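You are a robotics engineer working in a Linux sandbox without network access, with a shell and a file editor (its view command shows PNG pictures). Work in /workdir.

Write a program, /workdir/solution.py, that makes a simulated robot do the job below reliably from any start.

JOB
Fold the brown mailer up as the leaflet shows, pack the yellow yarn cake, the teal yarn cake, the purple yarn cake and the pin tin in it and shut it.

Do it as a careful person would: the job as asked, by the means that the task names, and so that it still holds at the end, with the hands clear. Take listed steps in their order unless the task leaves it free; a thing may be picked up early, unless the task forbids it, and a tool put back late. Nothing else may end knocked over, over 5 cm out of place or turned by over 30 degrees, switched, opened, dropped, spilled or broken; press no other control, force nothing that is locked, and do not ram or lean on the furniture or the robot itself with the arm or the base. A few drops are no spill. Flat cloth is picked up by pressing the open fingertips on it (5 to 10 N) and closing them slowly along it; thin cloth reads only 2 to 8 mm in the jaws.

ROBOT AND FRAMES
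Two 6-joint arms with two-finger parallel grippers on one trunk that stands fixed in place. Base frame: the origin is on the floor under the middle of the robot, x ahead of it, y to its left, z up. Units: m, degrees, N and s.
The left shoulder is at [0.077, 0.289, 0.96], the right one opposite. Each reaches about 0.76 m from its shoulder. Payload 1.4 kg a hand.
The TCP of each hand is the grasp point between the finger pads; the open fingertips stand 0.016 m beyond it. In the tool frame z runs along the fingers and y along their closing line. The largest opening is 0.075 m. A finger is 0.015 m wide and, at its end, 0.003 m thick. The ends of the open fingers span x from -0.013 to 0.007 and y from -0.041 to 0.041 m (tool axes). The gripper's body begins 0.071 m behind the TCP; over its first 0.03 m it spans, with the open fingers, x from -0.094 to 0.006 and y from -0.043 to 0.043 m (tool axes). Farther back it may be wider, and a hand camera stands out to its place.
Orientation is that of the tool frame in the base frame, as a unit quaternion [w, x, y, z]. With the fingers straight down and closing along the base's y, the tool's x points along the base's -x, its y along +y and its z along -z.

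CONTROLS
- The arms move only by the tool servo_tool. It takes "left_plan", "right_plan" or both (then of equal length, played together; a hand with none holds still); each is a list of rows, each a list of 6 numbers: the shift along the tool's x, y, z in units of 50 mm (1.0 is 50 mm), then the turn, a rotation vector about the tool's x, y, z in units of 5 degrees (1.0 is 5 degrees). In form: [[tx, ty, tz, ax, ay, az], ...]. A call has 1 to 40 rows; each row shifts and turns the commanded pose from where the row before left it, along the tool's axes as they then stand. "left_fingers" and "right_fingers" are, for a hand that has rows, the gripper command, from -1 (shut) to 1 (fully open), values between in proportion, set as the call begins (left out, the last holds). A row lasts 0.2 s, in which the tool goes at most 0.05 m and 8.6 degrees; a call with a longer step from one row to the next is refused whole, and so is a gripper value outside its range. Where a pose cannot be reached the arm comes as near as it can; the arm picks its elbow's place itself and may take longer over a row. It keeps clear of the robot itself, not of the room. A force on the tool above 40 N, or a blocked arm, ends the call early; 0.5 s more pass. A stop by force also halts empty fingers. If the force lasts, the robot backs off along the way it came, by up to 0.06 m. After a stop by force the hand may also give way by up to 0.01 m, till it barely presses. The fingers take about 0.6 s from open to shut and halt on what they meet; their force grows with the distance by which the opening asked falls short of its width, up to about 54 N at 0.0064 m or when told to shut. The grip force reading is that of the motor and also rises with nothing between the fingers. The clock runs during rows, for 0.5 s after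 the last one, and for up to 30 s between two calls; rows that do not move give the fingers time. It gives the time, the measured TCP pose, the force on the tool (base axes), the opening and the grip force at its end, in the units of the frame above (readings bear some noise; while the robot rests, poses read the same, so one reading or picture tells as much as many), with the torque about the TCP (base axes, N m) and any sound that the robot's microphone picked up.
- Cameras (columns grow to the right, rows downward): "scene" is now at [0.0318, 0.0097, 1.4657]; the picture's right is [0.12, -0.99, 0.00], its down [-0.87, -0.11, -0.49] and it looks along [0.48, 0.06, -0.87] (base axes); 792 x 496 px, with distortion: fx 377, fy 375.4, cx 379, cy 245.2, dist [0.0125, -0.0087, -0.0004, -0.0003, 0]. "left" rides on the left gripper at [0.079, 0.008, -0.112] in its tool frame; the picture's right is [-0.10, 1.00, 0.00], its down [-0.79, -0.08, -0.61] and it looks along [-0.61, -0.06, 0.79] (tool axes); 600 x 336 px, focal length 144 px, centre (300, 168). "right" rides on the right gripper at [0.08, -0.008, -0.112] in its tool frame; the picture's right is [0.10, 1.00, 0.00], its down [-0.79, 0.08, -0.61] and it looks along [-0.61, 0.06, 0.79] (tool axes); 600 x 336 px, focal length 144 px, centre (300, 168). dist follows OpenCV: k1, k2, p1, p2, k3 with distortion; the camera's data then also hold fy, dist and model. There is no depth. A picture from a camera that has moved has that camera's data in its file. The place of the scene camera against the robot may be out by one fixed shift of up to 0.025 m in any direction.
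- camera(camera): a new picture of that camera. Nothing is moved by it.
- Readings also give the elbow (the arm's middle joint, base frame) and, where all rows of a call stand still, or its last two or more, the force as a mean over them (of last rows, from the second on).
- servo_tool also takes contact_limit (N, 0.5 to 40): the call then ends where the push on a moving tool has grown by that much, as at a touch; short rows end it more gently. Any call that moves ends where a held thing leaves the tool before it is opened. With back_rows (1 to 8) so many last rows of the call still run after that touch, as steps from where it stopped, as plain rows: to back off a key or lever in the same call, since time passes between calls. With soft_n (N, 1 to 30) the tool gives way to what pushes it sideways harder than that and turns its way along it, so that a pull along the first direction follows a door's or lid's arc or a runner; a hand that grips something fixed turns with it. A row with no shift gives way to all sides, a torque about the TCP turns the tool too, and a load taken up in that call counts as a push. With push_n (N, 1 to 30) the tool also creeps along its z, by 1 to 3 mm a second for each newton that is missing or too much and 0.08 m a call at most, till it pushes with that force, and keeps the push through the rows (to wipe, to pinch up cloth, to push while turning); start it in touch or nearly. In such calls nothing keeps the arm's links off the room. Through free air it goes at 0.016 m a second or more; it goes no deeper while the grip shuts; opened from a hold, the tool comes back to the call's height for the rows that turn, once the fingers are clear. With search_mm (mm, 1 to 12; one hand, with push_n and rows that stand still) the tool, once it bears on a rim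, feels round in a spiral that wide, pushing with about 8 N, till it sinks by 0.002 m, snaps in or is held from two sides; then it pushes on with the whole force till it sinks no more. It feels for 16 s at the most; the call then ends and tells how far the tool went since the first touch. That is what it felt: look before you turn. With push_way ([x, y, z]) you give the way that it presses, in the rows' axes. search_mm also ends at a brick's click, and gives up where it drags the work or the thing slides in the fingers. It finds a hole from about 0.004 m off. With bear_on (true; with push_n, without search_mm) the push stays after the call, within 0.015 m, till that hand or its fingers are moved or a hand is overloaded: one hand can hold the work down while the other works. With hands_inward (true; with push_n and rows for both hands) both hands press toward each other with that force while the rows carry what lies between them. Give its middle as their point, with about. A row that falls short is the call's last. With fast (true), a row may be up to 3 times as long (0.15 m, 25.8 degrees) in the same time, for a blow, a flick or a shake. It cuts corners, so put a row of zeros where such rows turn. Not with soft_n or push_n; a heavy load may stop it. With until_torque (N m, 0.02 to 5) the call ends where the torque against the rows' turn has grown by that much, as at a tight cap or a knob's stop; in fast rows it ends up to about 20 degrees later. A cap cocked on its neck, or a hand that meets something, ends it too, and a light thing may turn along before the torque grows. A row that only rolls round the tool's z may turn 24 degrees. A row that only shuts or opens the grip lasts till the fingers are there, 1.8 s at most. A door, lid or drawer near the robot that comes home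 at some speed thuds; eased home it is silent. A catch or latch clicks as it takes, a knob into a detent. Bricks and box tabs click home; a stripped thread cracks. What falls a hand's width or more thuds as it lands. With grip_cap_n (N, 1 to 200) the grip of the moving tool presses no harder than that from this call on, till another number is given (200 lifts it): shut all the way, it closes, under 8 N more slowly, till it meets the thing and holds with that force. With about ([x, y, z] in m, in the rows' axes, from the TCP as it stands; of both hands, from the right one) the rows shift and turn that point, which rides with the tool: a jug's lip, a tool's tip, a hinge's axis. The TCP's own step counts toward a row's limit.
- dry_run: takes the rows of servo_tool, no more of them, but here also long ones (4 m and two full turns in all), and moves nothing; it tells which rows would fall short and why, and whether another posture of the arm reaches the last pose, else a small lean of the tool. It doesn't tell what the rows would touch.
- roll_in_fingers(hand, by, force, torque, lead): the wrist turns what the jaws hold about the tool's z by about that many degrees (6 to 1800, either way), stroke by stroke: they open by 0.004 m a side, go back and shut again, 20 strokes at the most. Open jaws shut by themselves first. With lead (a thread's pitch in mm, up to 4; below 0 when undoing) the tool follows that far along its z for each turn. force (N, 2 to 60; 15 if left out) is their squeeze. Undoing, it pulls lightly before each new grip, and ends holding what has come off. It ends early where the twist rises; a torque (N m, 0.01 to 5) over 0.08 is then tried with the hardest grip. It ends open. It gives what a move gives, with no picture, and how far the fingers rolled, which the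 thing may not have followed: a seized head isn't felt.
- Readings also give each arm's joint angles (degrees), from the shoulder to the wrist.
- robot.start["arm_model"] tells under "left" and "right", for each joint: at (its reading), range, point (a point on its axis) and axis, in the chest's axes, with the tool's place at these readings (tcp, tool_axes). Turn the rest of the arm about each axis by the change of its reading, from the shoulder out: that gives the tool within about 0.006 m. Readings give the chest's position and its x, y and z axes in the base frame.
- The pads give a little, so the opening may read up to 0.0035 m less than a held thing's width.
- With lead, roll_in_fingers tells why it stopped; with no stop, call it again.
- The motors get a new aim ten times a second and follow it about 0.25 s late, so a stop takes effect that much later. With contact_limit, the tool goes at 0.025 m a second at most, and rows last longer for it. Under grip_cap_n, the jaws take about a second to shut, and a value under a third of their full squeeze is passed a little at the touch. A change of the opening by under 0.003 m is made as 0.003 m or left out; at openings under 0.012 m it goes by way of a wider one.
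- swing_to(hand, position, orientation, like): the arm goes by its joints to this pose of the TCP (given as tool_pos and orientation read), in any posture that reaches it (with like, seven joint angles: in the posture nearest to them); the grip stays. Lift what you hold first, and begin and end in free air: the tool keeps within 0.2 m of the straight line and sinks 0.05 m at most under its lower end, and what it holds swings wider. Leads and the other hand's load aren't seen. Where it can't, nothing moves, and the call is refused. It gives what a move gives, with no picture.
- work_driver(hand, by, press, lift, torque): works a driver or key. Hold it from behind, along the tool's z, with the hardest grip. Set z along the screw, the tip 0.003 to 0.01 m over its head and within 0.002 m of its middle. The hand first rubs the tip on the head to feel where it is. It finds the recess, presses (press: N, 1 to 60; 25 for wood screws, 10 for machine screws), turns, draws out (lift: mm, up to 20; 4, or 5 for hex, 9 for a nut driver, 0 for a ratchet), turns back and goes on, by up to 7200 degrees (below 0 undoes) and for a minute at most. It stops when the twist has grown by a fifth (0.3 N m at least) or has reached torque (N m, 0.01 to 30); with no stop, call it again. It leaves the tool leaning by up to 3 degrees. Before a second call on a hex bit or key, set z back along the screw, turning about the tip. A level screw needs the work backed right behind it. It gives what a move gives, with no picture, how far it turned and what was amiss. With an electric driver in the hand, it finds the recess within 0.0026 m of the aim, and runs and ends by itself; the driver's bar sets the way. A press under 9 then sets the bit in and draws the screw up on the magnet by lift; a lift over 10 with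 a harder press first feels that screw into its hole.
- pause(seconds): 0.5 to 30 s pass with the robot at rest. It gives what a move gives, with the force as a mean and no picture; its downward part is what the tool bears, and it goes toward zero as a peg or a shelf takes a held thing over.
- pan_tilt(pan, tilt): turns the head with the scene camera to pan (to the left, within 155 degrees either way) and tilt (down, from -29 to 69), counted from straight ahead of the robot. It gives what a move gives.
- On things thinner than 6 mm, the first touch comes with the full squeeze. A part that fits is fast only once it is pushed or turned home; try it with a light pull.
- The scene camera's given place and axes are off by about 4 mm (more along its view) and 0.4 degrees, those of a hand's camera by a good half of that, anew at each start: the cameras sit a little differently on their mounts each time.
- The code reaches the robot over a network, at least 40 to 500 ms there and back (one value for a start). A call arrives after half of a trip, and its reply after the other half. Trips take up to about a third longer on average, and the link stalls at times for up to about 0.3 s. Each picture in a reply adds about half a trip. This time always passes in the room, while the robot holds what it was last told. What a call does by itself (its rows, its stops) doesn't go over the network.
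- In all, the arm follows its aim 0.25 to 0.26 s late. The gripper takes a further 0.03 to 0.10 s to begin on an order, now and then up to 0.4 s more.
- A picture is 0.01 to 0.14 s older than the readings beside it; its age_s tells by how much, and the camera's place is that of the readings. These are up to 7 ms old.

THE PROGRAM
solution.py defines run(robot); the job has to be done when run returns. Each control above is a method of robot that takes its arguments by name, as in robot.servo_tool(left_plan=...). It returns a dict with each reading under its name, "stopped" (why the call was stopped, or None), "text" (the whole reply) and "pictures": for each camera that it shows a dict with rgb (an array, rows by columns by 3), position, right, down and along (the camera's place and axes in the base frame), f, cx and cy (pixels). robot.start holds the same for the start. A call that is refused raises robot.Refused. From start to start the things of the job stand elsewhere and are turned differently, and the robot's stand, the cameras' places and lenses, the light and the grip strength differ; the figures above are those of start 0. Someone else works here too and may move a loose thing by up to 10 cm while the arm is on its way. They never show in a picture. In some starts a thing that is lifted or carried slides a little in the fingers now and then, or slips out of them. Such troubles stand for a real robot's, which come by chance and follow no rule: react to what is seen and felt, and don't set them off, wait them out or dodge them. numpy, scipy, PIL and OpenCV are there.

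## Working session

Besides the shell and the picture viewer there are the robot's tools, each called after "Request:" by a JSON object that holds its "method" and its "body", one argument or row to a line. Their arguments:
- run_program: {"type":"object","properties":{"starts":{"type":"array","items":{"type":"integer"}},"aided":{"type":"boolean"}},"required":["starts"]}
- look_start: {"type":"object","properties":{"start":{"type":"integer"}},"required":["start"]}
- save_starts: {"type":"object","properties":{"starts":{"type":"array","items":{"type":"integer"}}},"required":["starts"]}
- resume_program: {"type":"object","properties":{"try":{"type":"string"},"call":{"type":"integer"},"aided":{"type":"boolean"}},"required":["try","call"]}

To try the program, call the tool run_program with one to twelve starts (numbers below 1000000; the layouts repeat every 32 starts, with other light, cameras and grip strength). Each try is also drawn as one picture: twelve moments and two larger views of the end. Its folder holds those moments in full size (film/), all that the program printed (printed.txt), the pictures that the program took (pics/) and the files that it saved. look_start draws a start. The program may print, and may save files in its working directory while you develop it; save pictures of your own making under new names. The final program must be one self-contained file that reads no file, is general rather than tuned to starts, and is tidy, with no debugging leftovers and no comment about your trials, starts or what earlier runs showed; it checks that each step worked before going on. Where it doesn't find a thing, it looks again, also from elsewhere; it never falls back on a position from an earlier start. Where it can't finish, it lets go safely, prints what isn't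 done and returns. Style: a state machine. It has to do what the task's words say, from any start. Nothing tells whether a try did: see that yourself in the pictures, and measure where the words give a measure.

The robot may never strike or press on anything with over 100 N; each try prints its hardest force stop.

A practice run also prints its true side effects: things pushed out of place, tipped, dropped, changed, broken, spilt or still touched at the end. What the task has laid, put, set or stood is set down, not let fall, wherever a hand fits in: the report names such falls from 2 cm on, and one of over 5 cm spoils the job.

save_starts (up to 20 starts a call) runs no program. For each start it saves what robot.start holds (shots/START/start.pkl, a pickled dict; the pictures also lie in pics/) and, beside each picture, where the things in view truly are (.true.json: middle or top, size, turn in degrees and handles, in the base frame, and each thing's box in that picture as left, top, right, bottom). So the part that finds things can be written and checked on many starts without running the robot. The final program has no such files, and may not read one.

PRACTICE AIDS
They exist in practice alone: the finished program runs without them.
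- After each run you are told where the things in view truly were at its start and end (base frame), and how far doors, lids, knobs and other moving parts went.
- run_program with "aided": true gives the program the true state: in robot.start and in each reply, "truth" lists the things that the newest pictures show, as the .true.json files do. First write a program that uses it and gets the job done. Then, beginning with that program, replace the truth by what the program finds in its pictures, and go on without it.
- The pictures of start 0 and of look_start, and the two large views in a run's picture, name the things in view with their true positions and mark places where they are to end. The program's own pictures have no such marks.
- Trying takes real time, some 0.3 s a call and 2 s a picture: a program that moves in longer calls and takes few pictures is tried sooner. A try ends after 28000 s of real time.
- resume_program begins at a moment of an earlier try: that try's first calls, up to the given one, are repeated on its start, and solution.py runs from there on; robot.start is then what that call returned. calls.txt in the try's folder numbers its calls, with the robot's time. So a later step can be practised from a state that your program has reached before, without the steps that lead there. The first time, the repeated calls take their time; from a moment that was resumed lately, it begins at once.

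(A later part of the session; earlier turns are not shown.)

Request:
{"method": "resume_program", "body": {
  "try": "runs/008_start12",
  "call": 30,
  "aided": true
}}

```text
start 12: the program ran to its end; ended at 152 s after 51 calls; force stops 0; side effects: none; picture: runs/024_start12/film.png
truly, at the start (base frame, m): brown mailer middle [0.384, -0.015, 0.721], turned -78.0 degrees; yellow yarn cake middle [0.503, -0.303, 0.734], turned 29.0 degrees; brown mailer inside top [0.388, -0.015, 0.723], turned -78.0 degrees; teal yarn cake middle [0.309, -0.266, 0.734], turned -35.0 degrees; purple yarn cake middle [0.41, 0.251, 0.734], turned -152.0 degrees; pin tin middle [0.492, 0.182, 0.73], turned 15.0 degrees; brown mailer right front ear middle [0.33, -0.147, 0.721], turned to -0.0 degrees (shut 90.0, open 0.0); brown mailer right wall top middle [0.415, -0.167, 0.721], turned to 0.0 degrees (shut 90.0, open 0.0); brown mailer right inner wall middle [0.421, -0.196, 0.721], turned to 0.0 degrees (shut 90.0, open 0.0); brown mailer right outer wall middle [0.409, -0.138, 0.721], turned to -0.0 degrees (shut 90.0, open 0.0); brown mailer right back ear middle [0.485, -0.116, 0.721], turned to 0.0 degrees (shut 90.0, open 0.0); brown mailer front wall middle [0.305, -0.031, 0.721], turned to 0.0 degrees (shut 90.0, open 0.0); brown mailer back wall middle [0.463, 0.001, 0.721], turned to -0.0 degrees (shut 90.0, open 0.0); brown mailer right lid wing middle [0.562, -0.087, 0.721], turned to 0.0 degrees (shut 90.0, open 0.0); brown mailer lid middle [0.54, 0.016, 0.721], turned to -0.0 degrees (shut 90.0, open 0.0); brown mailer left front ear middle [0.283, 0.085, 0.721], turned to -0.0 degrees (shut 90.0, open 0.0)
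truly, at the end (base frame, m): brown mailer middle [0.385, -0.017, 0.722], turned -79.0 degrees; yellow yarn cake middle [0.503, -0.303, 0.734], turned 29.0 degrees; brown mailer inside top [0.389, -0.016, 0.723], turned -79.0 degrees; teal yarn cake middle [0.309, -0.266, 0.734], turned -35.0 degrees; purple yarn cake middle [0.41, 0.251, 0.734], turned -152.0 degrees; pin tin middle [0.492, 0.182, 0.73], turned 15.0 degrees; brown mailer left back ear middle [0.44, 0.115, 0.724], turned to 7.1 degrees (shut 90.0, open 0.0); brown mailer left outer wall middle [0.361, 0.106, 0.722], turned to 0.0 degrees (shut 90.0, open 0.0); brown mailer left wall top middle [0.355, 0.135, 0.722], turned to -0.2 degrees (shut 90.0, open 0.0); brown mailer left lid wing middle [0.522, 0.118, 0.722], turned to 0.1 degrees (shut 90.0, open 0.0); brown mailer left inner wall middle [0.35, 0.163, 0.728], turned to 14.1 degrees (shut 90.0, open 0.0); brown mailer back wall middle [0.464, -0.001, 0.722], turned to 0.0 degrees (shut 90.0, open 0.0); brown mailer lid middle [0.541, 0.014, 0.722], turned to 0.0 degrees (shut 90.0, open 0.0); brown mailer left front ear middle [0.285, 0.085, 0.726], turned to 0.0 degrees (shut 90.0, open 0.0); brown mailer front wall middle [0.306, -0.032, 0.726], turned to 10.0 degrees (shut 90.0, open 0.0); brown mailer tuck flap middle [0.615, 0.028, 0.722], turned to -0.0 degrees (shut 90.0, open 0.0)
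truly, parts that move: brown mailer right front ear turns from 90 (shut) to 0 (open) degrees: -0 at the start, -0 to -0 on the way, 0 at the end; brown mailer right wall top turns from 90 (shut) to 0 (open) degrees: 0 at the start, -0.7 to 0.3 on the way, -0.7 at the end; brown mailer right inner wall turns from 90 (shut) to 0 (open) degrees: 0 at the start, -0.2 to 38.6 on the way, 13.6 at the end; brown mailer right outer wall turns from 90 (shut) to 0 (open) degrees: -0 at the start, -0.1 to 0.2 on the way, 0.1 at the end; brown mailer right back ear turns from 90 (shut) to 0 (open) degrees: 0 at the start, 0 to 28.4 on the way, 7.7 at the end; brown mailer front wall turns from 90 (shut) to 0 (open) degrees: 0 at the start, 0 to 10 on the way, 10 at the end; brown mailer back wall turns from 90 (shut) to 0 (open) degrees: -0 at the start, -0 to 0.1 on the way, 0 at the end; brown mailer right lid wing turns from 90 (shut) to 0 (open) degrees: 0 at the start, 0 to 0.1 on the way, 0.1 at the end
[38] w58.1->43.0 g13.2->0.0 {'front': 10.0} [383. -15.  11.]
[40] away {'front': 10.0} [383. -15.  11.]
[48] w53.6->47.3 g7.7->23.1 {'Ri': 38.6} [383. -16.  12.]
[50] away {'Ri': 13.6} [383. -14.  11.]
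[58] w54.2->46.2 g10.2->11.4 {'Rbe': 28.4} [384. -16.  11.]
[60] away {'Rbe': 7.7} [384. -15.  11.]
[69] w54.2->47.6 g7.0->5.7 {'Li': 37.1} [384. -16.  11.]
[71] away {'Li': 14.1} [384. -16.  11.]
[79] w51.1->46.2 g7.6->11.3 {'Lbe': 27.6} [385. -16.  11.]
[81] away {'Lbe': 7.1} [385. -17.  11.]
```

```bash
cd /workdir; cat dev/rect.py | head -60; python - <<'EOF'
import json,glob,numpy as np
for s in range(32):
    T={}
    for f in glob.glob(f'shots/{s}/pics/*.true.json'):
        for t in json.load(open(f))['things']: T[t['name']]=t
    b=T['brown mailer'];yaw=(b['yaw']+90+180)%360-180
    print(s,[int(v*1000) for v in b['centre'][:2]],int(yaw),*[(n[0:2],*[int(v*1000) for v in T[n]['centre'][:2]]) if n in T else (n[:2],) for n in('yellow yarn cake','teal yarn cake','purple yarn cake','pin tin')],[n for n in T if 'mailer' not in n and 'yarn cake' not in n and n!='pin tin'])
EOF
```

```text
import sys; sys.path.insert(0,'/workdir/dev')
from lib import *
# rough PnP from hand-picked hinge crossings in the scene picture
def rect(pic,R,t,z=3,S=3.0):
    X,Y=np.meshgrid(np.arange(280,-130,-1/S),np.arange(230,-230,-1/S),indexing='ij')
    P=np.stack([X,Y,0*X+z],-1)/1000
    uv=project(pic,P,R,t).astype(np.float32)
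    im=cv2.remap(pic['rgb'],uv[...,0],uv[...,1],cv2.INTER_CUBIC)
    return im
pic=loadpic('runs/003_start0/pics/004_scene')
B=rz(-3.2);c=V(.44,-.056,.72)
R=B.T@np.array([pic['right'],pic['down'],pic['along']]).T;t=B.T@(pic['position']-c)
im=rect(pic,R,t);S=3
for x in range(-120,280,20):
    cv2.line(im,(0,(280-x)*S),(im.shape[1],(280-x)*S),(0,0,255) if x%100==0 else (120,120,255),1); cv2.putText(im,str(x),(2,(280-x)*S),0,.45,(255,0,0))
for y in range(-220,230,20):
    cv2.line(im,((230-y)*S,0),((230-y)*S,im.shape[0]),(0,0,255) if y%100==0 else (120,120,255),1); cv2.putText(im,str(y),((230-y)*S,12),0,.45,(255,0,0))
cv2.imwrite('dev/m.png',im[:,:,::-1])
0 [440, -56] -3 ('ye', 592, -327) ('te', 400, -329) ('pu', 432, 370) ('pi', 512, 217) []
1 [445, -104] -3 ('ye', 574, -278) ('te', 453, -391) ('pu', 545, 325) ('pi', 321, 168) []
2 [289, -13] -10 ('ye', 304, -301) ('te', 386, -252) ('pu', 269, 266) ('pi', 348, 351) []
3 [320, 105] 4 ('ye', 391, -165) ('te', 517, -174) ('pu', 461, 314) ('pi', 359, 484) []
4 [390, -33] -18 ('ye', 432, -349) ('te', 359, -402) ('pu', 341, 209) ('pi', 526, 126) []
5 [305, 3] 7 ('ye', 519, -190) ('te', 401, -260) ('pu', 265, 350) ('pi', 317, 266) []
6 [436, -224] 95 ('ye', 339, -413) ('te', 552, -436) ('pu', 324, 180) ('pi', 458, 139) []
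7 [476, -74] 0 ('ye', 349, -329) ('te', 609, -269) ('pu', 399, 268) ('pi', 329, 351) []
8 [488, -113] 116 ('ye', 644, -238) ('te', 496, -331) ('pu', 487, 233) ('pi', 333, 200) []
9 [499, 0] 104 ('ye', 557, -168) ('te', 421, -301) ('pu', 379, 399) ('pi', 532, 352) []
10 [461, -19] -16 ('ye', 307, -309) ('te', 485, -289) ('pu', 386, 265) ('pi', 476, 401) []
11 [385, -40] -49 ('ye', 396, -382) ('te', 467, -294) ('pu', 355, 219) ('pi', 259, 143) []
12 [384, -15] 12 ('ye', 503, -303) ('te', 309, -266) ('pu', 410, 251) ('pi', 492, 182) []
13 [434, -90] -90 ('ye', 284, -463) ('te', 247, -370) ('pu', 412, 133) ('pi', 346, 186) []
14 [375, 47] -16 ('ye', 240, -193) ('te', 423, -187) ('pu', 283, 320) ('pi', 353, 299) []
15 [414, -38] 13 ('ye', 305, -268) ('te', 646, -208) ('pu', 406, 213) ('pi', 367, 306) []
16 [334, -5] 3 ('ye', 262, -245) ('te', 271, -344) ('pu', 434, 190) ('pi', 357, 263) []
17 [338, -87] -15 ('ye', 297, -374) ('te', 476, -395) ('pu', 487, 200) ('pi', 321, 263) []
18 [301, -89] -10 ('ye', 253, -349) ('te', 440, -342) ('pu', 259, 227) ('pi', 362, 226) []
19 [516, -100] -115 ('ye', 570, -366) ('te', 385, -388) ('pu', 427, 121) ('pi', 520, 184) []
20 [325, 73] -1 ('ye', 495, -130) ('te', 397, -205) ('pu', 315, 454) ('pi', 234, 271) []
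21 [438, -264] 75 ('ye', 370, -434) ('te', 577, -458) ('pu', 356, 23) ('pi', 330, 92) []
22 [409, -106] 19 ('ye', 573, -306) ('te', 331, -372) ('pu', 468, 158) ('pi', 413, 346) []
23 [349, -102] -6 ('ye', 294, -390) ('te', 543, -334) ('pu', 408, 158) ('pi', 305, 233) []
24 [396, -44] 25 ('ye', 659, -209) ('te', 431, -323) ('pu', 487, 314) ('pi', 442, 184) []
25 [364, -82] 135 ('ye', 229, -279) ('te', 301, -307) ('pu', 380, 212) ('pi', 254, 207) []
26 [439, -34] -5 ('ye', 329, -340) ('te', 489, -335) ('pu', 468, 294) ('pi', 337, 188) []
27 [338, -255] 86 ('ye', 248, -403) ('te', 417, -399) ('pu', 364, 316) ('pi', 351, 64) []
28 [336, 4] 10 ('ye', 567, -225) ('te', 337, -273) ('pu', 429, 291) ('pi', 530, 256) []
29 [406, -74] 8 ('ye', 314, -342) ('te', 434, -341) ('pu', 368, 289) ('pi', 495, 182) []
30 [464, 81] -65 ('ye', 362, -243) ('te', 362, -164) ('pu', 381, 408) ('pi', 460, 396) []
31 [481, 110] -37 ('ye', 507, -214) ('te', 425, -159) ('pu', 418, 381) ('pi', 488, 392) ['door lever']
```

```bash
cd /workdir; ls; ls runs | tail -30; wc -l src/*.py dev/*.py; cat src/a_base.py
```

```text
dev
pics
runs
shots
solution.py
src
start0
003_start0
004_start0
005_start16
005_start23
005_start29
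006_start16
007_start29
008_start12
009_start12
010_start12
011_start12
012_start12
013_start12
014_start12
015_start12
016_start12
017_start12
018_start12
019_start12
020_start12
021_start12
022_start12
023_start12
024_start12
  168 src/a_base.py
  241 src/b_vision.py
  140 src/c_motion.py
   75 dev/dv.py
   15 dev/geo.py
   15 dev/k0.py
  108 dev/lib.py
  141 dev/model.py
   22 dev/mont.py
   18 dev/rect.py
   15 dev/t1.py
   23 dev/t2.py
   21 dev/t3.py
   40 dev/t4.py
   14 dev/t5.py
   43 dev/t6.py
   12 dev/t7.py
 1111 total
"""Fold the brown mailer as its leaflet shows, pack three yarn cakes and the pin tin, shut it.

Lengths are in millimetres and angles in degrees unless a name says otherwise.  The box frame
has its origin on the table under the middle of the mailer's floor, x towards the lid, y to the left.
"""
import cv2
import numpy as np
from scipy.spatial.transform import Rotation

HANDS = ("left", "right")
SIDE = {"left": 1, "right": -1}
RAD = np.pi / 180
DOWN = np.diag([-1.0, 1.0, -1.0])


class Failure(Exception):
    """A step did not work and could not be made good."""


# ---------------------------------------------------------------- geometry

def vec(*values):
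    return np.array(values, float)


def unit(v):
    return np.asarray(v, float) / np.linalg.norm(v)


def turn(rotvec):
    """Rotation matrix of a rotation vector in degrees."""
    return cv2.Rodrigues(np.asarray(rotvec, float) * RAD)[0]


def rotvec(matrix):
    return Rotation.from_matrix(matrix).as_rotvec() / RAD


def rx(angle):
    return turn((angle, 0, 0))


def ry(angle):
    return turn((0, angle, 0))


def rz(angle):
    return turn((0, 0, angle))


def wrap(angle):
    return (angle + 180) % 360 - 180


def blend(a, b, share):
    """The pose that lies this share of the way from pose a to pose b."""
    return a[0] + (b[0] - a[0]) * share, a[1] @ turn(rotvec(a[1].T @ b[1]) * share)


# ---------------------------------------------------------------- arm kinematics

JOINT_POINTS = vec((60, 300, 960), (80, 300, 960), (80, 300, 1224), (325, 300, 1284),
                   (399, 300, 1323.5), (434.3, 300, 1284), (565.3, 300, 1240))
JOINT_ZERO = vec(0, 0, 90, 0, 90, 0)
JOINT_LOW = vec(-148, -88, 2, -88, 2, -118)
JOINT_HIGH = vec(173, 118, 175, 88, 178, 118)
JOINT_AXES = {s: vec((0, 0, -s), (0, 1, 0), (0, 1, 0), (0, 1, 0), (0, 0, s), (-s, 0, 0)) for s in (1, -1)}
LINK_WAYS = np.array([unit(JOINT_POINTS[j + 1] - JOINT_POINTS[j]) for j in (1, 2, 3)])
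EXACT_ARM = np.zeros(15)


def chain(hand, joints, errors=EXACT_ARM):
    """Tool place, tool axes, joint places and joint axes.

    errors holds the joints' offsets (6), the mount's shift and turn (6) and the links' stretch (3).
    """
    points = JOINT_POINTS.copy()
    points[2:5] += np.cumsum(LINK_WAYS * errors[12:15, None], axis=0)
    points[5:] += points[4] - JOINT_POINTS[4]
    points[:, 1] *= SIDE[hand]
    axes = JOINT_AXES[SIDE[hand]]
    angles = joints + errors[:6] - JOINT_ZERO
    frame = turn(errors[9:12])
    shift = points[0] - frame @ points[0] + errors[6:9]
    places, ways = np.empty((6, 3)), np.empty((6, 3))
    for j in range(6):
        places[j], ways[j] = frame @ points[j] + shift, frame @ axes[j]
        frame = frame @ turn(axes[j] * angles[j])
        shift = places[j] - frame @ points[j]
    return frame @ points[6] + shift, frame @ vec((0, 0, 1), (0, 1, 0), (-1, 0, 0)), places, ways


def jacobian(point, places, ways):
    """Shift (mm) and turn (degrees) of a point on the tool for a degree of each joint."""
    return np.vstack([np.cross(ways, point - places).T * RAD, ways.T])


def solve_arm(hand, pose, seed=None, errors=EXACT_ARM):
    """Joint angles for a tool pose, and by how much they miss it."""
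    place, axes = pose
    if seed is None:
        bearing = np.arctan2(SIDE[hand] * place[1] - 300, place[0] - 60) / RAD
        seed = vec(-bearing, 45, 90, 45, 90, 0)
    joints, weight = seed.copy(), vec(1, 1, 1, 3, 3, 3)
    for _ in range(50):
        at, frame, places, ways = chain(hand, joints, errors)
        miss = np.r_[place - at, rotvec(axes @ frame.T)] * weight
        if np.linalg.norm(miss) < 0.01:
            break
        slope = jacobian(at, places, ways) * weight[:, None]
        step = np.linalg.solve(slope.T @ slope + 0.01 * np.eye(6), slope.T @ miss)
        joints = np.clip(joints + step * min(1, 25 / np.abs(step).max()), JOINT_LOW, JOINT_HIGH)
    return joints, np.linalg.norm(miss)


# ---------------------------------------------------------------- the mailer

CARD = 3.0


def build_panels():
    """Each panel of the flat blank: its parent, its crease (point and axis) and its outline."""
    def whole(half):
        return half + [(x, -y) for x, y in half[::-1]]

    table = {
        "floor": (None, (0, 0), (0, 1), whole([(-54, 98.2), (54, 98.2)])),
        "front": ("floor", (-54, 0), (0, 1),
                  whole([(-97.5, 2), (-100, 7.5), (-106.5, 10.5), (-106.5, 95), (-54, 95)])),
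        "back": ("floor", (54, 0), (0, -1), whole([(54, 95), (107, 95)])),
        "lid": ("back", (107, 0), (0, -1), whole([(107, 87.2), (211.5, 87.2)])),
        "tuck": ("lid", (211.5, 0), (0, -1), whole([(211.5, 82), (238, 82), (248, 79.3), (255.3, 72), (258, 62)])),
    }
    ear = [(57, 95), (57, 140), (61, 144), (90, 144), (102.5, 122), (105, 95)]
    tabbed = [(51.5, 158.1), (48.5, 208.5), (38, 208.5), (37, 212), (19, 212), (18, 208.5)]
    wing = [(109, 87.2), (111, 97), (120, 109), (135, 122), (155, 131), (191, 131), (205, 87.2)]
    for hand, s in SIDE.items():
        for name, parent, crease, outline in (
                ("outer", "floor", 98.2, [(-54, 98.2), (-54, 151.3), (54, 151.3), (54, 98.2)]),
                ("rim", hand + " outer", 151.3, [(-51.5, 151.3), (-51.5, 158.1), (51.5, 158.1), (51.5, 151.3)]),
                ("inner", hand + " rim", 158.1, tabbed + [(-x, y) for x, y in tabbed[::-1]]),
                ("front ear", "front", 95, [(-x, y) for x, y in ear]),
                ("back ear", "back", 95, ear),
                ("wing", "lid", 87.2, wing)):
            table[f"{hand} {name}"] = (parent, (0, s * crease), (s, 0), [(x, s * y) for x, y in outline])
    return {name: (parent, vec(*point, CARD / 2), vec(*axis, 0), vec(*outline))
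            for name, (parent, point, axis, outline) in table.items()}


PANELS = build_panels()
CREASES = [name for name in PANELS if name != "floor"]


def panel_frames(angles):
    """For each panel, the turn and shift that take it from the flat blank to its folded place."""
    frames = {"floor": (np.eye(3), np.zeros(3))}
    for name in CREASES:
        parent, point, axis, _ = PANELS[name]
        frame, shift = frames[parent]
        fold = frame @ turn(axis * angles.get(name, 0))
        frames[name] = fold, shift + frame @ point - fold @ point
    return frames


def on_panel(angles, name, x, y, z=CARD / 2):
    """Where a point of the flat blank lies in the box frame when the creases stand at these angles."""
    frame, shift = panel_frames(angles)[name]
    return frame @ vec(x, y, z) + shift
```

```bash
cd /workdir; cat src/b_vision.py; cat src/c_motion.py
```

```text
# ---------------------------------------------------------------- pictures

class View:
    """A picture with its camera's lens, and the camera's place as the robot reads it."""

    def __init__(self, name, data):
        self.name = name
        self.rgb = np.asarray(data["rgb"], np.float32)
        self.height, self.width = self.rgb.shape[:2]
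        self.focal = vec(data["f"], data.get("fy", data["f"]))
        self.centre = vec(data["cx"], data["cy"])
        self.dist = np.array(data.get("dist", np.zeros(5)), float)
        left, _, right = np.linalg.svd(np.array([data["right"], data["down"], data["along"]]).T)
        self.read_pose = np.array(data["position"]) * 1000, left @ right

    def project(self, points, pose):
        local = (points - pose[0]) @ pose[1]
        depth = np.maximum(local[..., 2], 1.0)
        x, y = local[..., 0] / depth, local[..., 1] / depth
        if self.dist.any():
            k1, k2, p1, p2, k3 = self.dist
            r2 = np.minimum(x * x + y * y, 2.5)
            gain = 1 + r2 * (k1 + r2 * (k2 + r2 * k3))
            x, y = (x * gain + 2 * p1 * x * y + p2 * (r2 + 2 * x * x),
                    y * gain + p1 * (r2 + 2 * y * y) + 2 * p2 * x * y)
        return np.stack([x, y], -1) * self.focal + self.centre

    def inside(self, pixels, margin=4):
        return np.all((pixels > margin) & (pixels < vec(self.width, self.height) - 1 - margin), axis=-1)


def sample(image, pixels):
    """The image's values at these (fractional) pixels."""
    flat = pixels.reshape(-1, 2).astype(np.float32)
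    grid = np.concatenate([flat, np.zeros((256 - len(flat) % 256, 2), np.float32)]).reshape(-1, 256, 2)
    values = cv2.remap(image, grid[..., 0], grid[..., 1], cv2.INTER_LINEAR, borderMode=cv2.BORDER_REPLICATE)
    return values.reshape(-1, *image.shape[2:])[:len(flat)].reshape(*pixels.shape[:-1], *image.shape[2:])


def warmth(rgb):
    return np.log((rgb[..., 0] + 4) / (rgb[..., 2] + 4))


def edge_samples(spacing=5.0):
    """Points along the panels' edges, in pairs (lower and upper face), with panel numbers and directions."""
    panel, points, ways = [], [], []
    for number, (_, _, _, outline) in enumerate(PANELS.values()):
        for a, b in zip(outline, np.roll(outline, -1, 0)):
            length = np.linalg.norm(b - a)
            count = round(length / spacing) if length > 7 else 0
            for i in range(count):
                for z in (0, CARD):
                    panel.append(number)
                    points.append((*(a + (b - a) * (i + 0.5) / count), z))
                    ways.append((*(b - a) / length, 0))
    return np.array(panel), np.array(points), np.array(ways)


EDGE_PANEL, EDGE_POINTS, EDGE_WAYS = edge_samples()


def folded(frames, panel, points):
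    turns = np.array([frames[name][0] for name in PANELS])
    shifts = np.array([frames[name][1] for name in PANELS])
    return np.einsum("nij,nj->ni", turns[panel], points) + shifts[panel]


def clip_near(points, pose, near=10.0):
    """The part of a polygon that lies in front of the camera."""
    depth = (points - pose[0]) @ pose[1][:, 2] - near
    if depth.min() >= 0:
        return points
    kept = []
    for a, b, da, db in zip(points, np.roll(points, -1, 0), depth, np.roll(depth, -1)):
        if da >= 0:
            kept.append(a)
        if (da >= 0) != (db >= 0):
            kept.append(a + (b - a) * da / (da - db))
    return np.array(kept)


def draw_mailer(view, pose, frames, zoom):
    mask = np.zeros((view.height * zoom, view.width * zoom), np.uint8)
    for name, (frame, shift) in frames.items():
        outline = PANELS[name][3]
        low, high = (np.c_[outline, np.full(len(outline), z)] @ frame.T + shift for z in (0, CARD))
        sides = [np.array([low[i - 1], low[i], high[i], high[i - 1]]) for i in range(len(outline))]
        for face in [low, high] + sides:
            face = clip_near(face, pose)
            if len(face):
                pixels = (view.project(face, pose) + 0.5) * zoom - 0.5
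                cv2.fillPoly(mask, [np.round(pixels * 8).astype(np.int32)], 1, shift=3)
    return mask


def silhouette(view, pose, frames, zoom=3):
    """Numbers of the edge samples on the mailer's outline in this view, their pixels and outward normals."""
    mask = draw_mailer(view, pose, frames, zoom)
    points = folded(frames, EDGE_PANEL, EDGE_POINTS)
    pixels = view.project(points, pose)
    along = view.project(folded(frames, EDGE_PANEL, EDGE_POINTS + 0.1 * EDGE_WAYS), pose) - pixels
    normals = along[:, ::-1] * (1, -1) / (np.linalg.norm(along, axis=1)[:, None] + 1e-12)

    def covered(reach):
        return sample(mask, (pixels + reach * normals + 0.5) * zoom - 0.5) > 0

    ahead, behind = (~(covered(0.8 * s) | covered(1.5 * s) | covered(3 * s)) & covered(-2 * s) for s in (1, -1))
    normals[behind] *= -1
    keep = (ahead | behind) & view.inside(pixels) & ((points - pose[0]) @ pose[1][:, 2] > 20)
    both = keep[::2] & keep[1::2]
    upper_out = np.sum((pixels[1::2] - pixels[::2]) * normals[::2], axis=1) > 0
    keep[::2] &= ~(both & upper_out)
    keep[1::2] &= ~(both & ~upper_out)
    return np.nonzero(keep)[0], pixels[keep], normals[keep]


def find_edges(view, pixels, normals, reach):
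    """How far along each normal brown card gives way to a paler ground, and where it does so at all."""
    steps = np.arange(-reach - 3, reach + 3.01, 0.5)
    line = pixels[:, None] + steps[None, :, None] * normals[:, None]
    across = (normals[:, ::-1] * (-1, 1))[:, None]
    colour = sum(sample(view.rgb, line + k * across) for k in (-1, 0, 1)) / 3
    inner = (colour[:, :-12] + colour[:, 1:-11] + colour[:, 2:-10]) / 3
    outer = (colour[:, 12:] + colour[:, 11:-1] + colour[:, 10:-2]) / 3
    steps, blue = steps[6:-6], colour[..., 2]
    likely = (warmth(inner) - warmth(outer) > 0.2) & (outer[..., 2] > 1.15 * inner[..., 2]) & (inner.sum(-1) > 60)
    rise = (blue[:, 7:-5] + blue[:, 8:-4] - blue[:, 5:-7] - blue[:, 4:-8]) / (outer[..., 2] + 1)
    score = np.where(likely, rise, 0) * np.exp(-0.5 * (steps / reach) ** 2)
    best, rows = score.argmax(1), np.arange(len(pixels))
    found = (score[rows, best] > 0.15) & (best > 0) & (best < len(steps) - 1)
    best = np.clip(best, 1, len(steps) - 2)
    a, b, c = rise[rows, best - 1], rise[rows, best], rise[rows, best + 1]
    return steps[best] + 0.5 * np.clip(0.5 * (a - c) / np.minimum(a - 2 * b + c, -1e-6), -1, 1), found


# ---------------------------------------------------------------- what the robot believes

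def state_layout():
    """Where each unknown sits in the state vector, and its spread at the outset."""
    arm = [1.4] * 6 + [6] * 3 + [0.7] * 3 + [1.5] * 3
    lens = [2.2] * 3 + [0.3] * 3
    blocks = [("left", arm), ("right", arm), ("left camera", lens), ("right camera", lens),
              ("scene camera", [13] * 3 + [0.4] * 3), ("box", [100, 100, 30]), ("table", [3]),
              ("creases", [0.01] * len(CREASES)), ("jitter", [0.5] * 3 + [0.1] * 3)]
    where, spread = {}, []
    for name, values in blocks:
        where[name] = np.arange(len(spread), len(spread) + len(values))
        spread += values
    return where, np.array(spread, float)


WHERE, SPREAD = state_layout()


class Belief:
    """A Kalman filter over the arms' and cameras' errors, the mailer's place and its creases' angles."""

    def __init__(self):
        self.state = np.zeros(len(SPREAD))
        self.state[WHERE["table"]] = 720
        self.cover = np.diag(SPREAD ** 2)

    def __getitem__(self, name):
        return self.state[WHERE[name]]

    def reset(self, index, value, spread):
        self.cover[index, :] = self.cover[:, index] = 0
        self.cover[index, index] = np.square(spread)
        self.state[index] = value

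    def loosen_box(self, shift, angle):
        self.cover[WHERE["box"], WHERE["box"]] += vec(shift, shift, angle) ** 2

    def expect(self, angles, spread):
        for name, angle in angles.items():
            self.reset(WHERE["creases"][CREASES.index(name)], angle, spread)

    def angles(self, state=None):
        return dict(zip(CREASES, (self.state if state is None else state)[WHERE["creases"]]))

    def box(self, state=None):
        state = self.state if state is None else state
        x, y, yaw = state[WHERE["box"]]
        return vec(x, y, state[WHERE["table"]][0]), rz(yaw)

    def camera(self, view, state=None):
        """The camera's true pose in the base frame."""
        state = self.state if state is None else state
        lens = state[WHERE[view.name + " camera"]]
        place, axes = view.read_pose
        if view.name in HANDS:
            read_place, read_axes = view.read_tool
            at, frame = chain(view.name, view.joints, state[WHERE[view.name]])[:2]
            place = at + frame @ (read_axes.T @ (place - read_place) + lens[:3])
            axes = frame @ turn(lens[3:]) @ read_axes.T @ axes
        else:
            place, axes = place + lens[:3], turn(lens[3:]) @ axes
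        jitter = state[WHERE["jitter"]]
        return place + jitter[:3], turn(jitter[3:]) @ axes

    def camera_on_box(self, view, state=None):
        (place, axes), (origin, frame) = self.camera(view, state), self.box(state)
        return frame.T @ (place - origin), frame.T @ axes

    def pixels(self, view, index, state):
        points = folded(panel_frames(self.angles(state)), EDGE_PANEL[index], EDGE_POINTS[index])
        return view.project(points, self.camera_on_box(view, state))

    def involved(self, view):
        names = [view.name + " camera", "box", "table", "creases", "jitter"] + [view.name] * (view.name in HANDS)
        return np.concatenate([WHERE[name] for name in names])

    def update(self, view, reaches=(12, 8, 5, 3, 2.5), noise=0.6):
        """Fit the mailer's outline in the view; gives the share of the outline that was found."""
        self.reset(WHERE["jitter"], 0, SPREAD[WHERE["jitter"]] * (1 if view.name in HANDS else 0.1))
        state, certainty = self.state.copy(), np.linalg.inv(self.cover)
        for reach in reaches:
            index, pixels, normals = silhouette(view, self.camera_on_box(view, state), panel_frames(self.angles(state)))
            if len(index) < 10:
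                return 0.0
            offsets, found = find_edges(view, pixels, normals, reach)
            if found.sum() < 10:
                return 0.0
            index, targets, normals = index[found], (pixels + offsets[:, None] * normals)[found], normals[found]

            def misses(trial):
                return np.sum((self.pixels(view, index, trial) - targets) * normals, axis=1)

            miss, slope = misses(state), np.zeros((len(index), len(state)))
            for i in self.involved(view):
                slope[:, i] = (misses(state + 0.01 * np.eye(len(state))[i]) - miss) / 0.01
            for _ in range(4):
                weight = 1 / (1 + (miss / (reach / 4)) ** 2) / max(noise, reach / 4) ** 2
                total = (slope.T * weight) @ slope + certainty
                state = state - np.linalg.solve(total, slope.T @ (weight * miss) + certainty @ (state - self.state))
                miss = misses(state)
        self.state, self.cover = state, np.linalg.inv(total)
        self.last = dict(targets=targets, miss=miss, index=index, of=len(found))
        return np.sum(np.abs(miss) < 1.2) / len(found)


# ---------------------------------------------------------------- moving the arms

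DEAD_BAND = vec(0.42, 1.5, 0.85, 0.75, 0.9, 0.85)      # how far each joint rests behind its command
BACKLASH = vec(0.2, 0.06, 0.02, 0.07, 0.1, 0.06)       # how far each link rests behind its motor
STIFFNESS = vec(80, 80, 80, 10, 10, 10) * 1000 * RAD   # N mm for a degree
TIP = vec(0, 0, 16)                                    # the end of the shut fingers in the tool frame


def matrix_of(quaternion):
    return Rotation.from_quat(np.roll(quaternion, -1)).as_matrix()


class Rig:
    """The robot, driven in true coordinates: it makes up for the arms' errors and their joints' friction."""

    def __init__(self, robot):
        self.robot = robot
        self.belief = Belief()
        self.reading = robot.start
        self.command = {hand: self.read_joints(hand) for hand in HANDS}
        self.way = {hand: np.zeros(6) for hand in HANDS}
        self.strain = {hand: np.zeros(6) for hand in HANDS}
        self.goal = {hand: None for hand in HANDS}
        self.push = {hand: np.zeros(6) for hand in HANDS}

    def read_tool(self, hand):
        return np.array(self.reading[hand + "_tool_pos"]) * 1000, matrix_of(self.reading[hand + "_orientation"])

    def read_joints(self, hand):
        """The joint readings, sharpened with the finer reading of the tool's place."""
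        joints = np.delete(np.array(self.reading[hand + "_joint angles"], float), 2)
        at, _, places, ways = chain(hand, joints)
        slope = jacobian(at, places, ways)[:3]
        return joints + slope.T @ np.linalg.solve(slope @ slope.T + 8 * np.eye(3), self.read_tool(hand)[0] - at)

    def joints(self, hand):
        return self.read_joints(hand) - BACKLASH * self.way[hand]

    def tip(self, hand):
        """The true pose of the point midway between the fingers' ends."""
        place, axes = chain(hand, self.joints(hand), self.belief[hand])[:2]
        return place + axes @ TIP, axes

    def width(self, hand):
        return self.reading[hand + "_width"] * 1000

    def force(self, hand):
        return np.array(self.reading[hand + "_ft_force"])

    def solve(self, hand, pose, seed=None):
        return solve_arm(hand, (pose[0] - pose[1] @ TIP, pose[1]), seed, self.belief[hand])

    def view(self, name):
        view = View(name, self.robot.camera(camera=name)["pictures"][name])
        if name in HANDS:
            view.read_tool, view.joints = self.read_tool(name), self.joints(name)
        return view

    def send(self, commands, openings=None, **options):
        """Play rows of commanded joint angles, as many for each hand."""
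        count = len(next(iter(commands.values())))
        poses = {hand: [chain(hand, q)[:2] for q in [self.command[hand], *rows]] for hand, rows in commands.items()}
        plans, reached = {hand: [] for hand in commands}, {hand: [] for hand in commands}
        for i in range(count):
            parts = max(int(np.ceil(max(np.linalg.norm(p[i + 1][0] - p[i][0]) / 45,
                                        np.linalg.norm(rotvec(p[i][1].T @ p[i + 1][1])) / 8, 1))) for p in poses.values())
            for hand, p in poses.items():
                between = [blend(p[i], p[i + 1], k / parts) for k in range(parts + 1)]
                for a, b in zip(between, between[1:]):
                    plans[hand].append(np.r_[a[1].T @ (b[0] - a[0]) / 50, rotvec(a[1].T @ b[1]) / 5].tolist())
        fingers = {hand + "_fingers": float(np.clip(width / 37.5 - 1, -1, 1)) for hand, width in (openings or {}).items()}
        for first in range(0, len(next(iter(plans.values()))), 40):
            rows = {hand + "_plan": plan[first:first + 40] for hand, plan in plans.items()}
            self.reading = self.robot.servo_tool(**rows, **fingers, **options)
            if self.reading["stopped"] or "out of reach" in self.reading["text"]:
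                for hand in commands:
                    self.command[hand] = self.read_joints(hand)
                return False
        for hand, rows in commands.items():
            self.command[hand] = rows[-1]
        return True

    def lead(self, hand, poses, pushes):
        """Commands under which the joints, for all their friction, follow the poses and push as asked."""
        now, way, before, rows = self.joints(hand), self.way[hand], self.strain[hand], []
        for pose, push in zip(poses, pushes):
            joints, miss = self.solve(hand, pose, now)
            if miss > 1:
                raise Failure(f"the {hand} hand cannot reach {np.round(pose[0])}")
            _, _, places, ways = chain(hand, joints)
            strain = jacobian(pose[0], places, ways).T @ (push / vec(RAD, RAD, RAD, 1, 1, 1)) / STIFFNESS
            way = np.clip(way + (joints - now + strain - before) / 0.2, -1, 1)
            rows.append(joints + (BACKLASH + DEAD_BAND) * way + strain)
            now, before = joints, strain
        self.way[hand], self.strain[hand] = way, before
        return rows

    def move(self, paths, openings=None, pushes=None, step=12.0, hold=2, least=1, **options):
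        """Take the fingertips through poses (as many for each hand), at most step mm to a row.

        On the way, the force with which a hand pushes goes over to the one given for it.
        """
        paths = {hand: path if isinstance(path, list) else [path] for hand, path in paths.items()}
        paths = {hand: [self.goal[hand] or self.tip(hand)] + path for hand, path in paths.items()}
        rows = {hand: [] for hand in paths}
        for i in range(len(next(iter(paths.values()))) - 1):
            parts = max(int(np.ceil(max(np.linalg.norm(p[i + 1][0] - p[i][0]) / step,
                                        np.linalg.norm(rotvec(p[i][1].T @ p[i + 1][1])) / min(7, step / 2.5), least)))
                        for p in paths.values())
            for hand, p in paths.items():
                rows[hand] += [blend(p[i], p[i + 1], (k + 1) / parts) for k in range(parts)]
        commands = {}
        for hand, poses in rows.items():
            push = np.r_[(pushes or {}).get(hand, ()), np.zeros(6)][:6]
            commands[hand] = self.lead(hand, poses, np.linspace(self.push[hand], push, len(poses) + 1)[1:])
            commands[hand] += commands[hand][-1:] * hold
            self.goal[hand], self.push[hand] = poses[-1], push
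        return self.send(commands, openings, **options)

    def settle(self, hands, tolerance=1.0, tries=4):
        """Nudge the joints until the fingertips are on their goals."""
        for _ in range(tries):
            commands = {}
            for hand in hands:
                place, axes = self.tip(hand)
                miss = np.r_[self.goal[hand][0] - place, rotvec(self.goal[hand][1] @ axes.T)]
                if np.linalg.norm(miss[:3]) < tolerance:
                    continue
                slope = jacobian(place, *chain(hand, self.joints(hand))[2:]) * vec(1, 1, 1, .3, .3, .3)[:, None]
                miss[3:] *= 0.3
                step = np.linalg.solve(slope.T @ slope + 0.02 * np.eye(6), slope.T @ miss)
                way = np.clip(self.way[hand] + step / 0.1, -1, 1)
                command = self.command[hand] + step + (DEAD_BAND + BACKLASH) * (way - self.way[hand]) * 0.9
                commands[hand], self.way[hand] = [command] * 2, way
            if not commands:
                return True
            self.send(commands)
        return False
```

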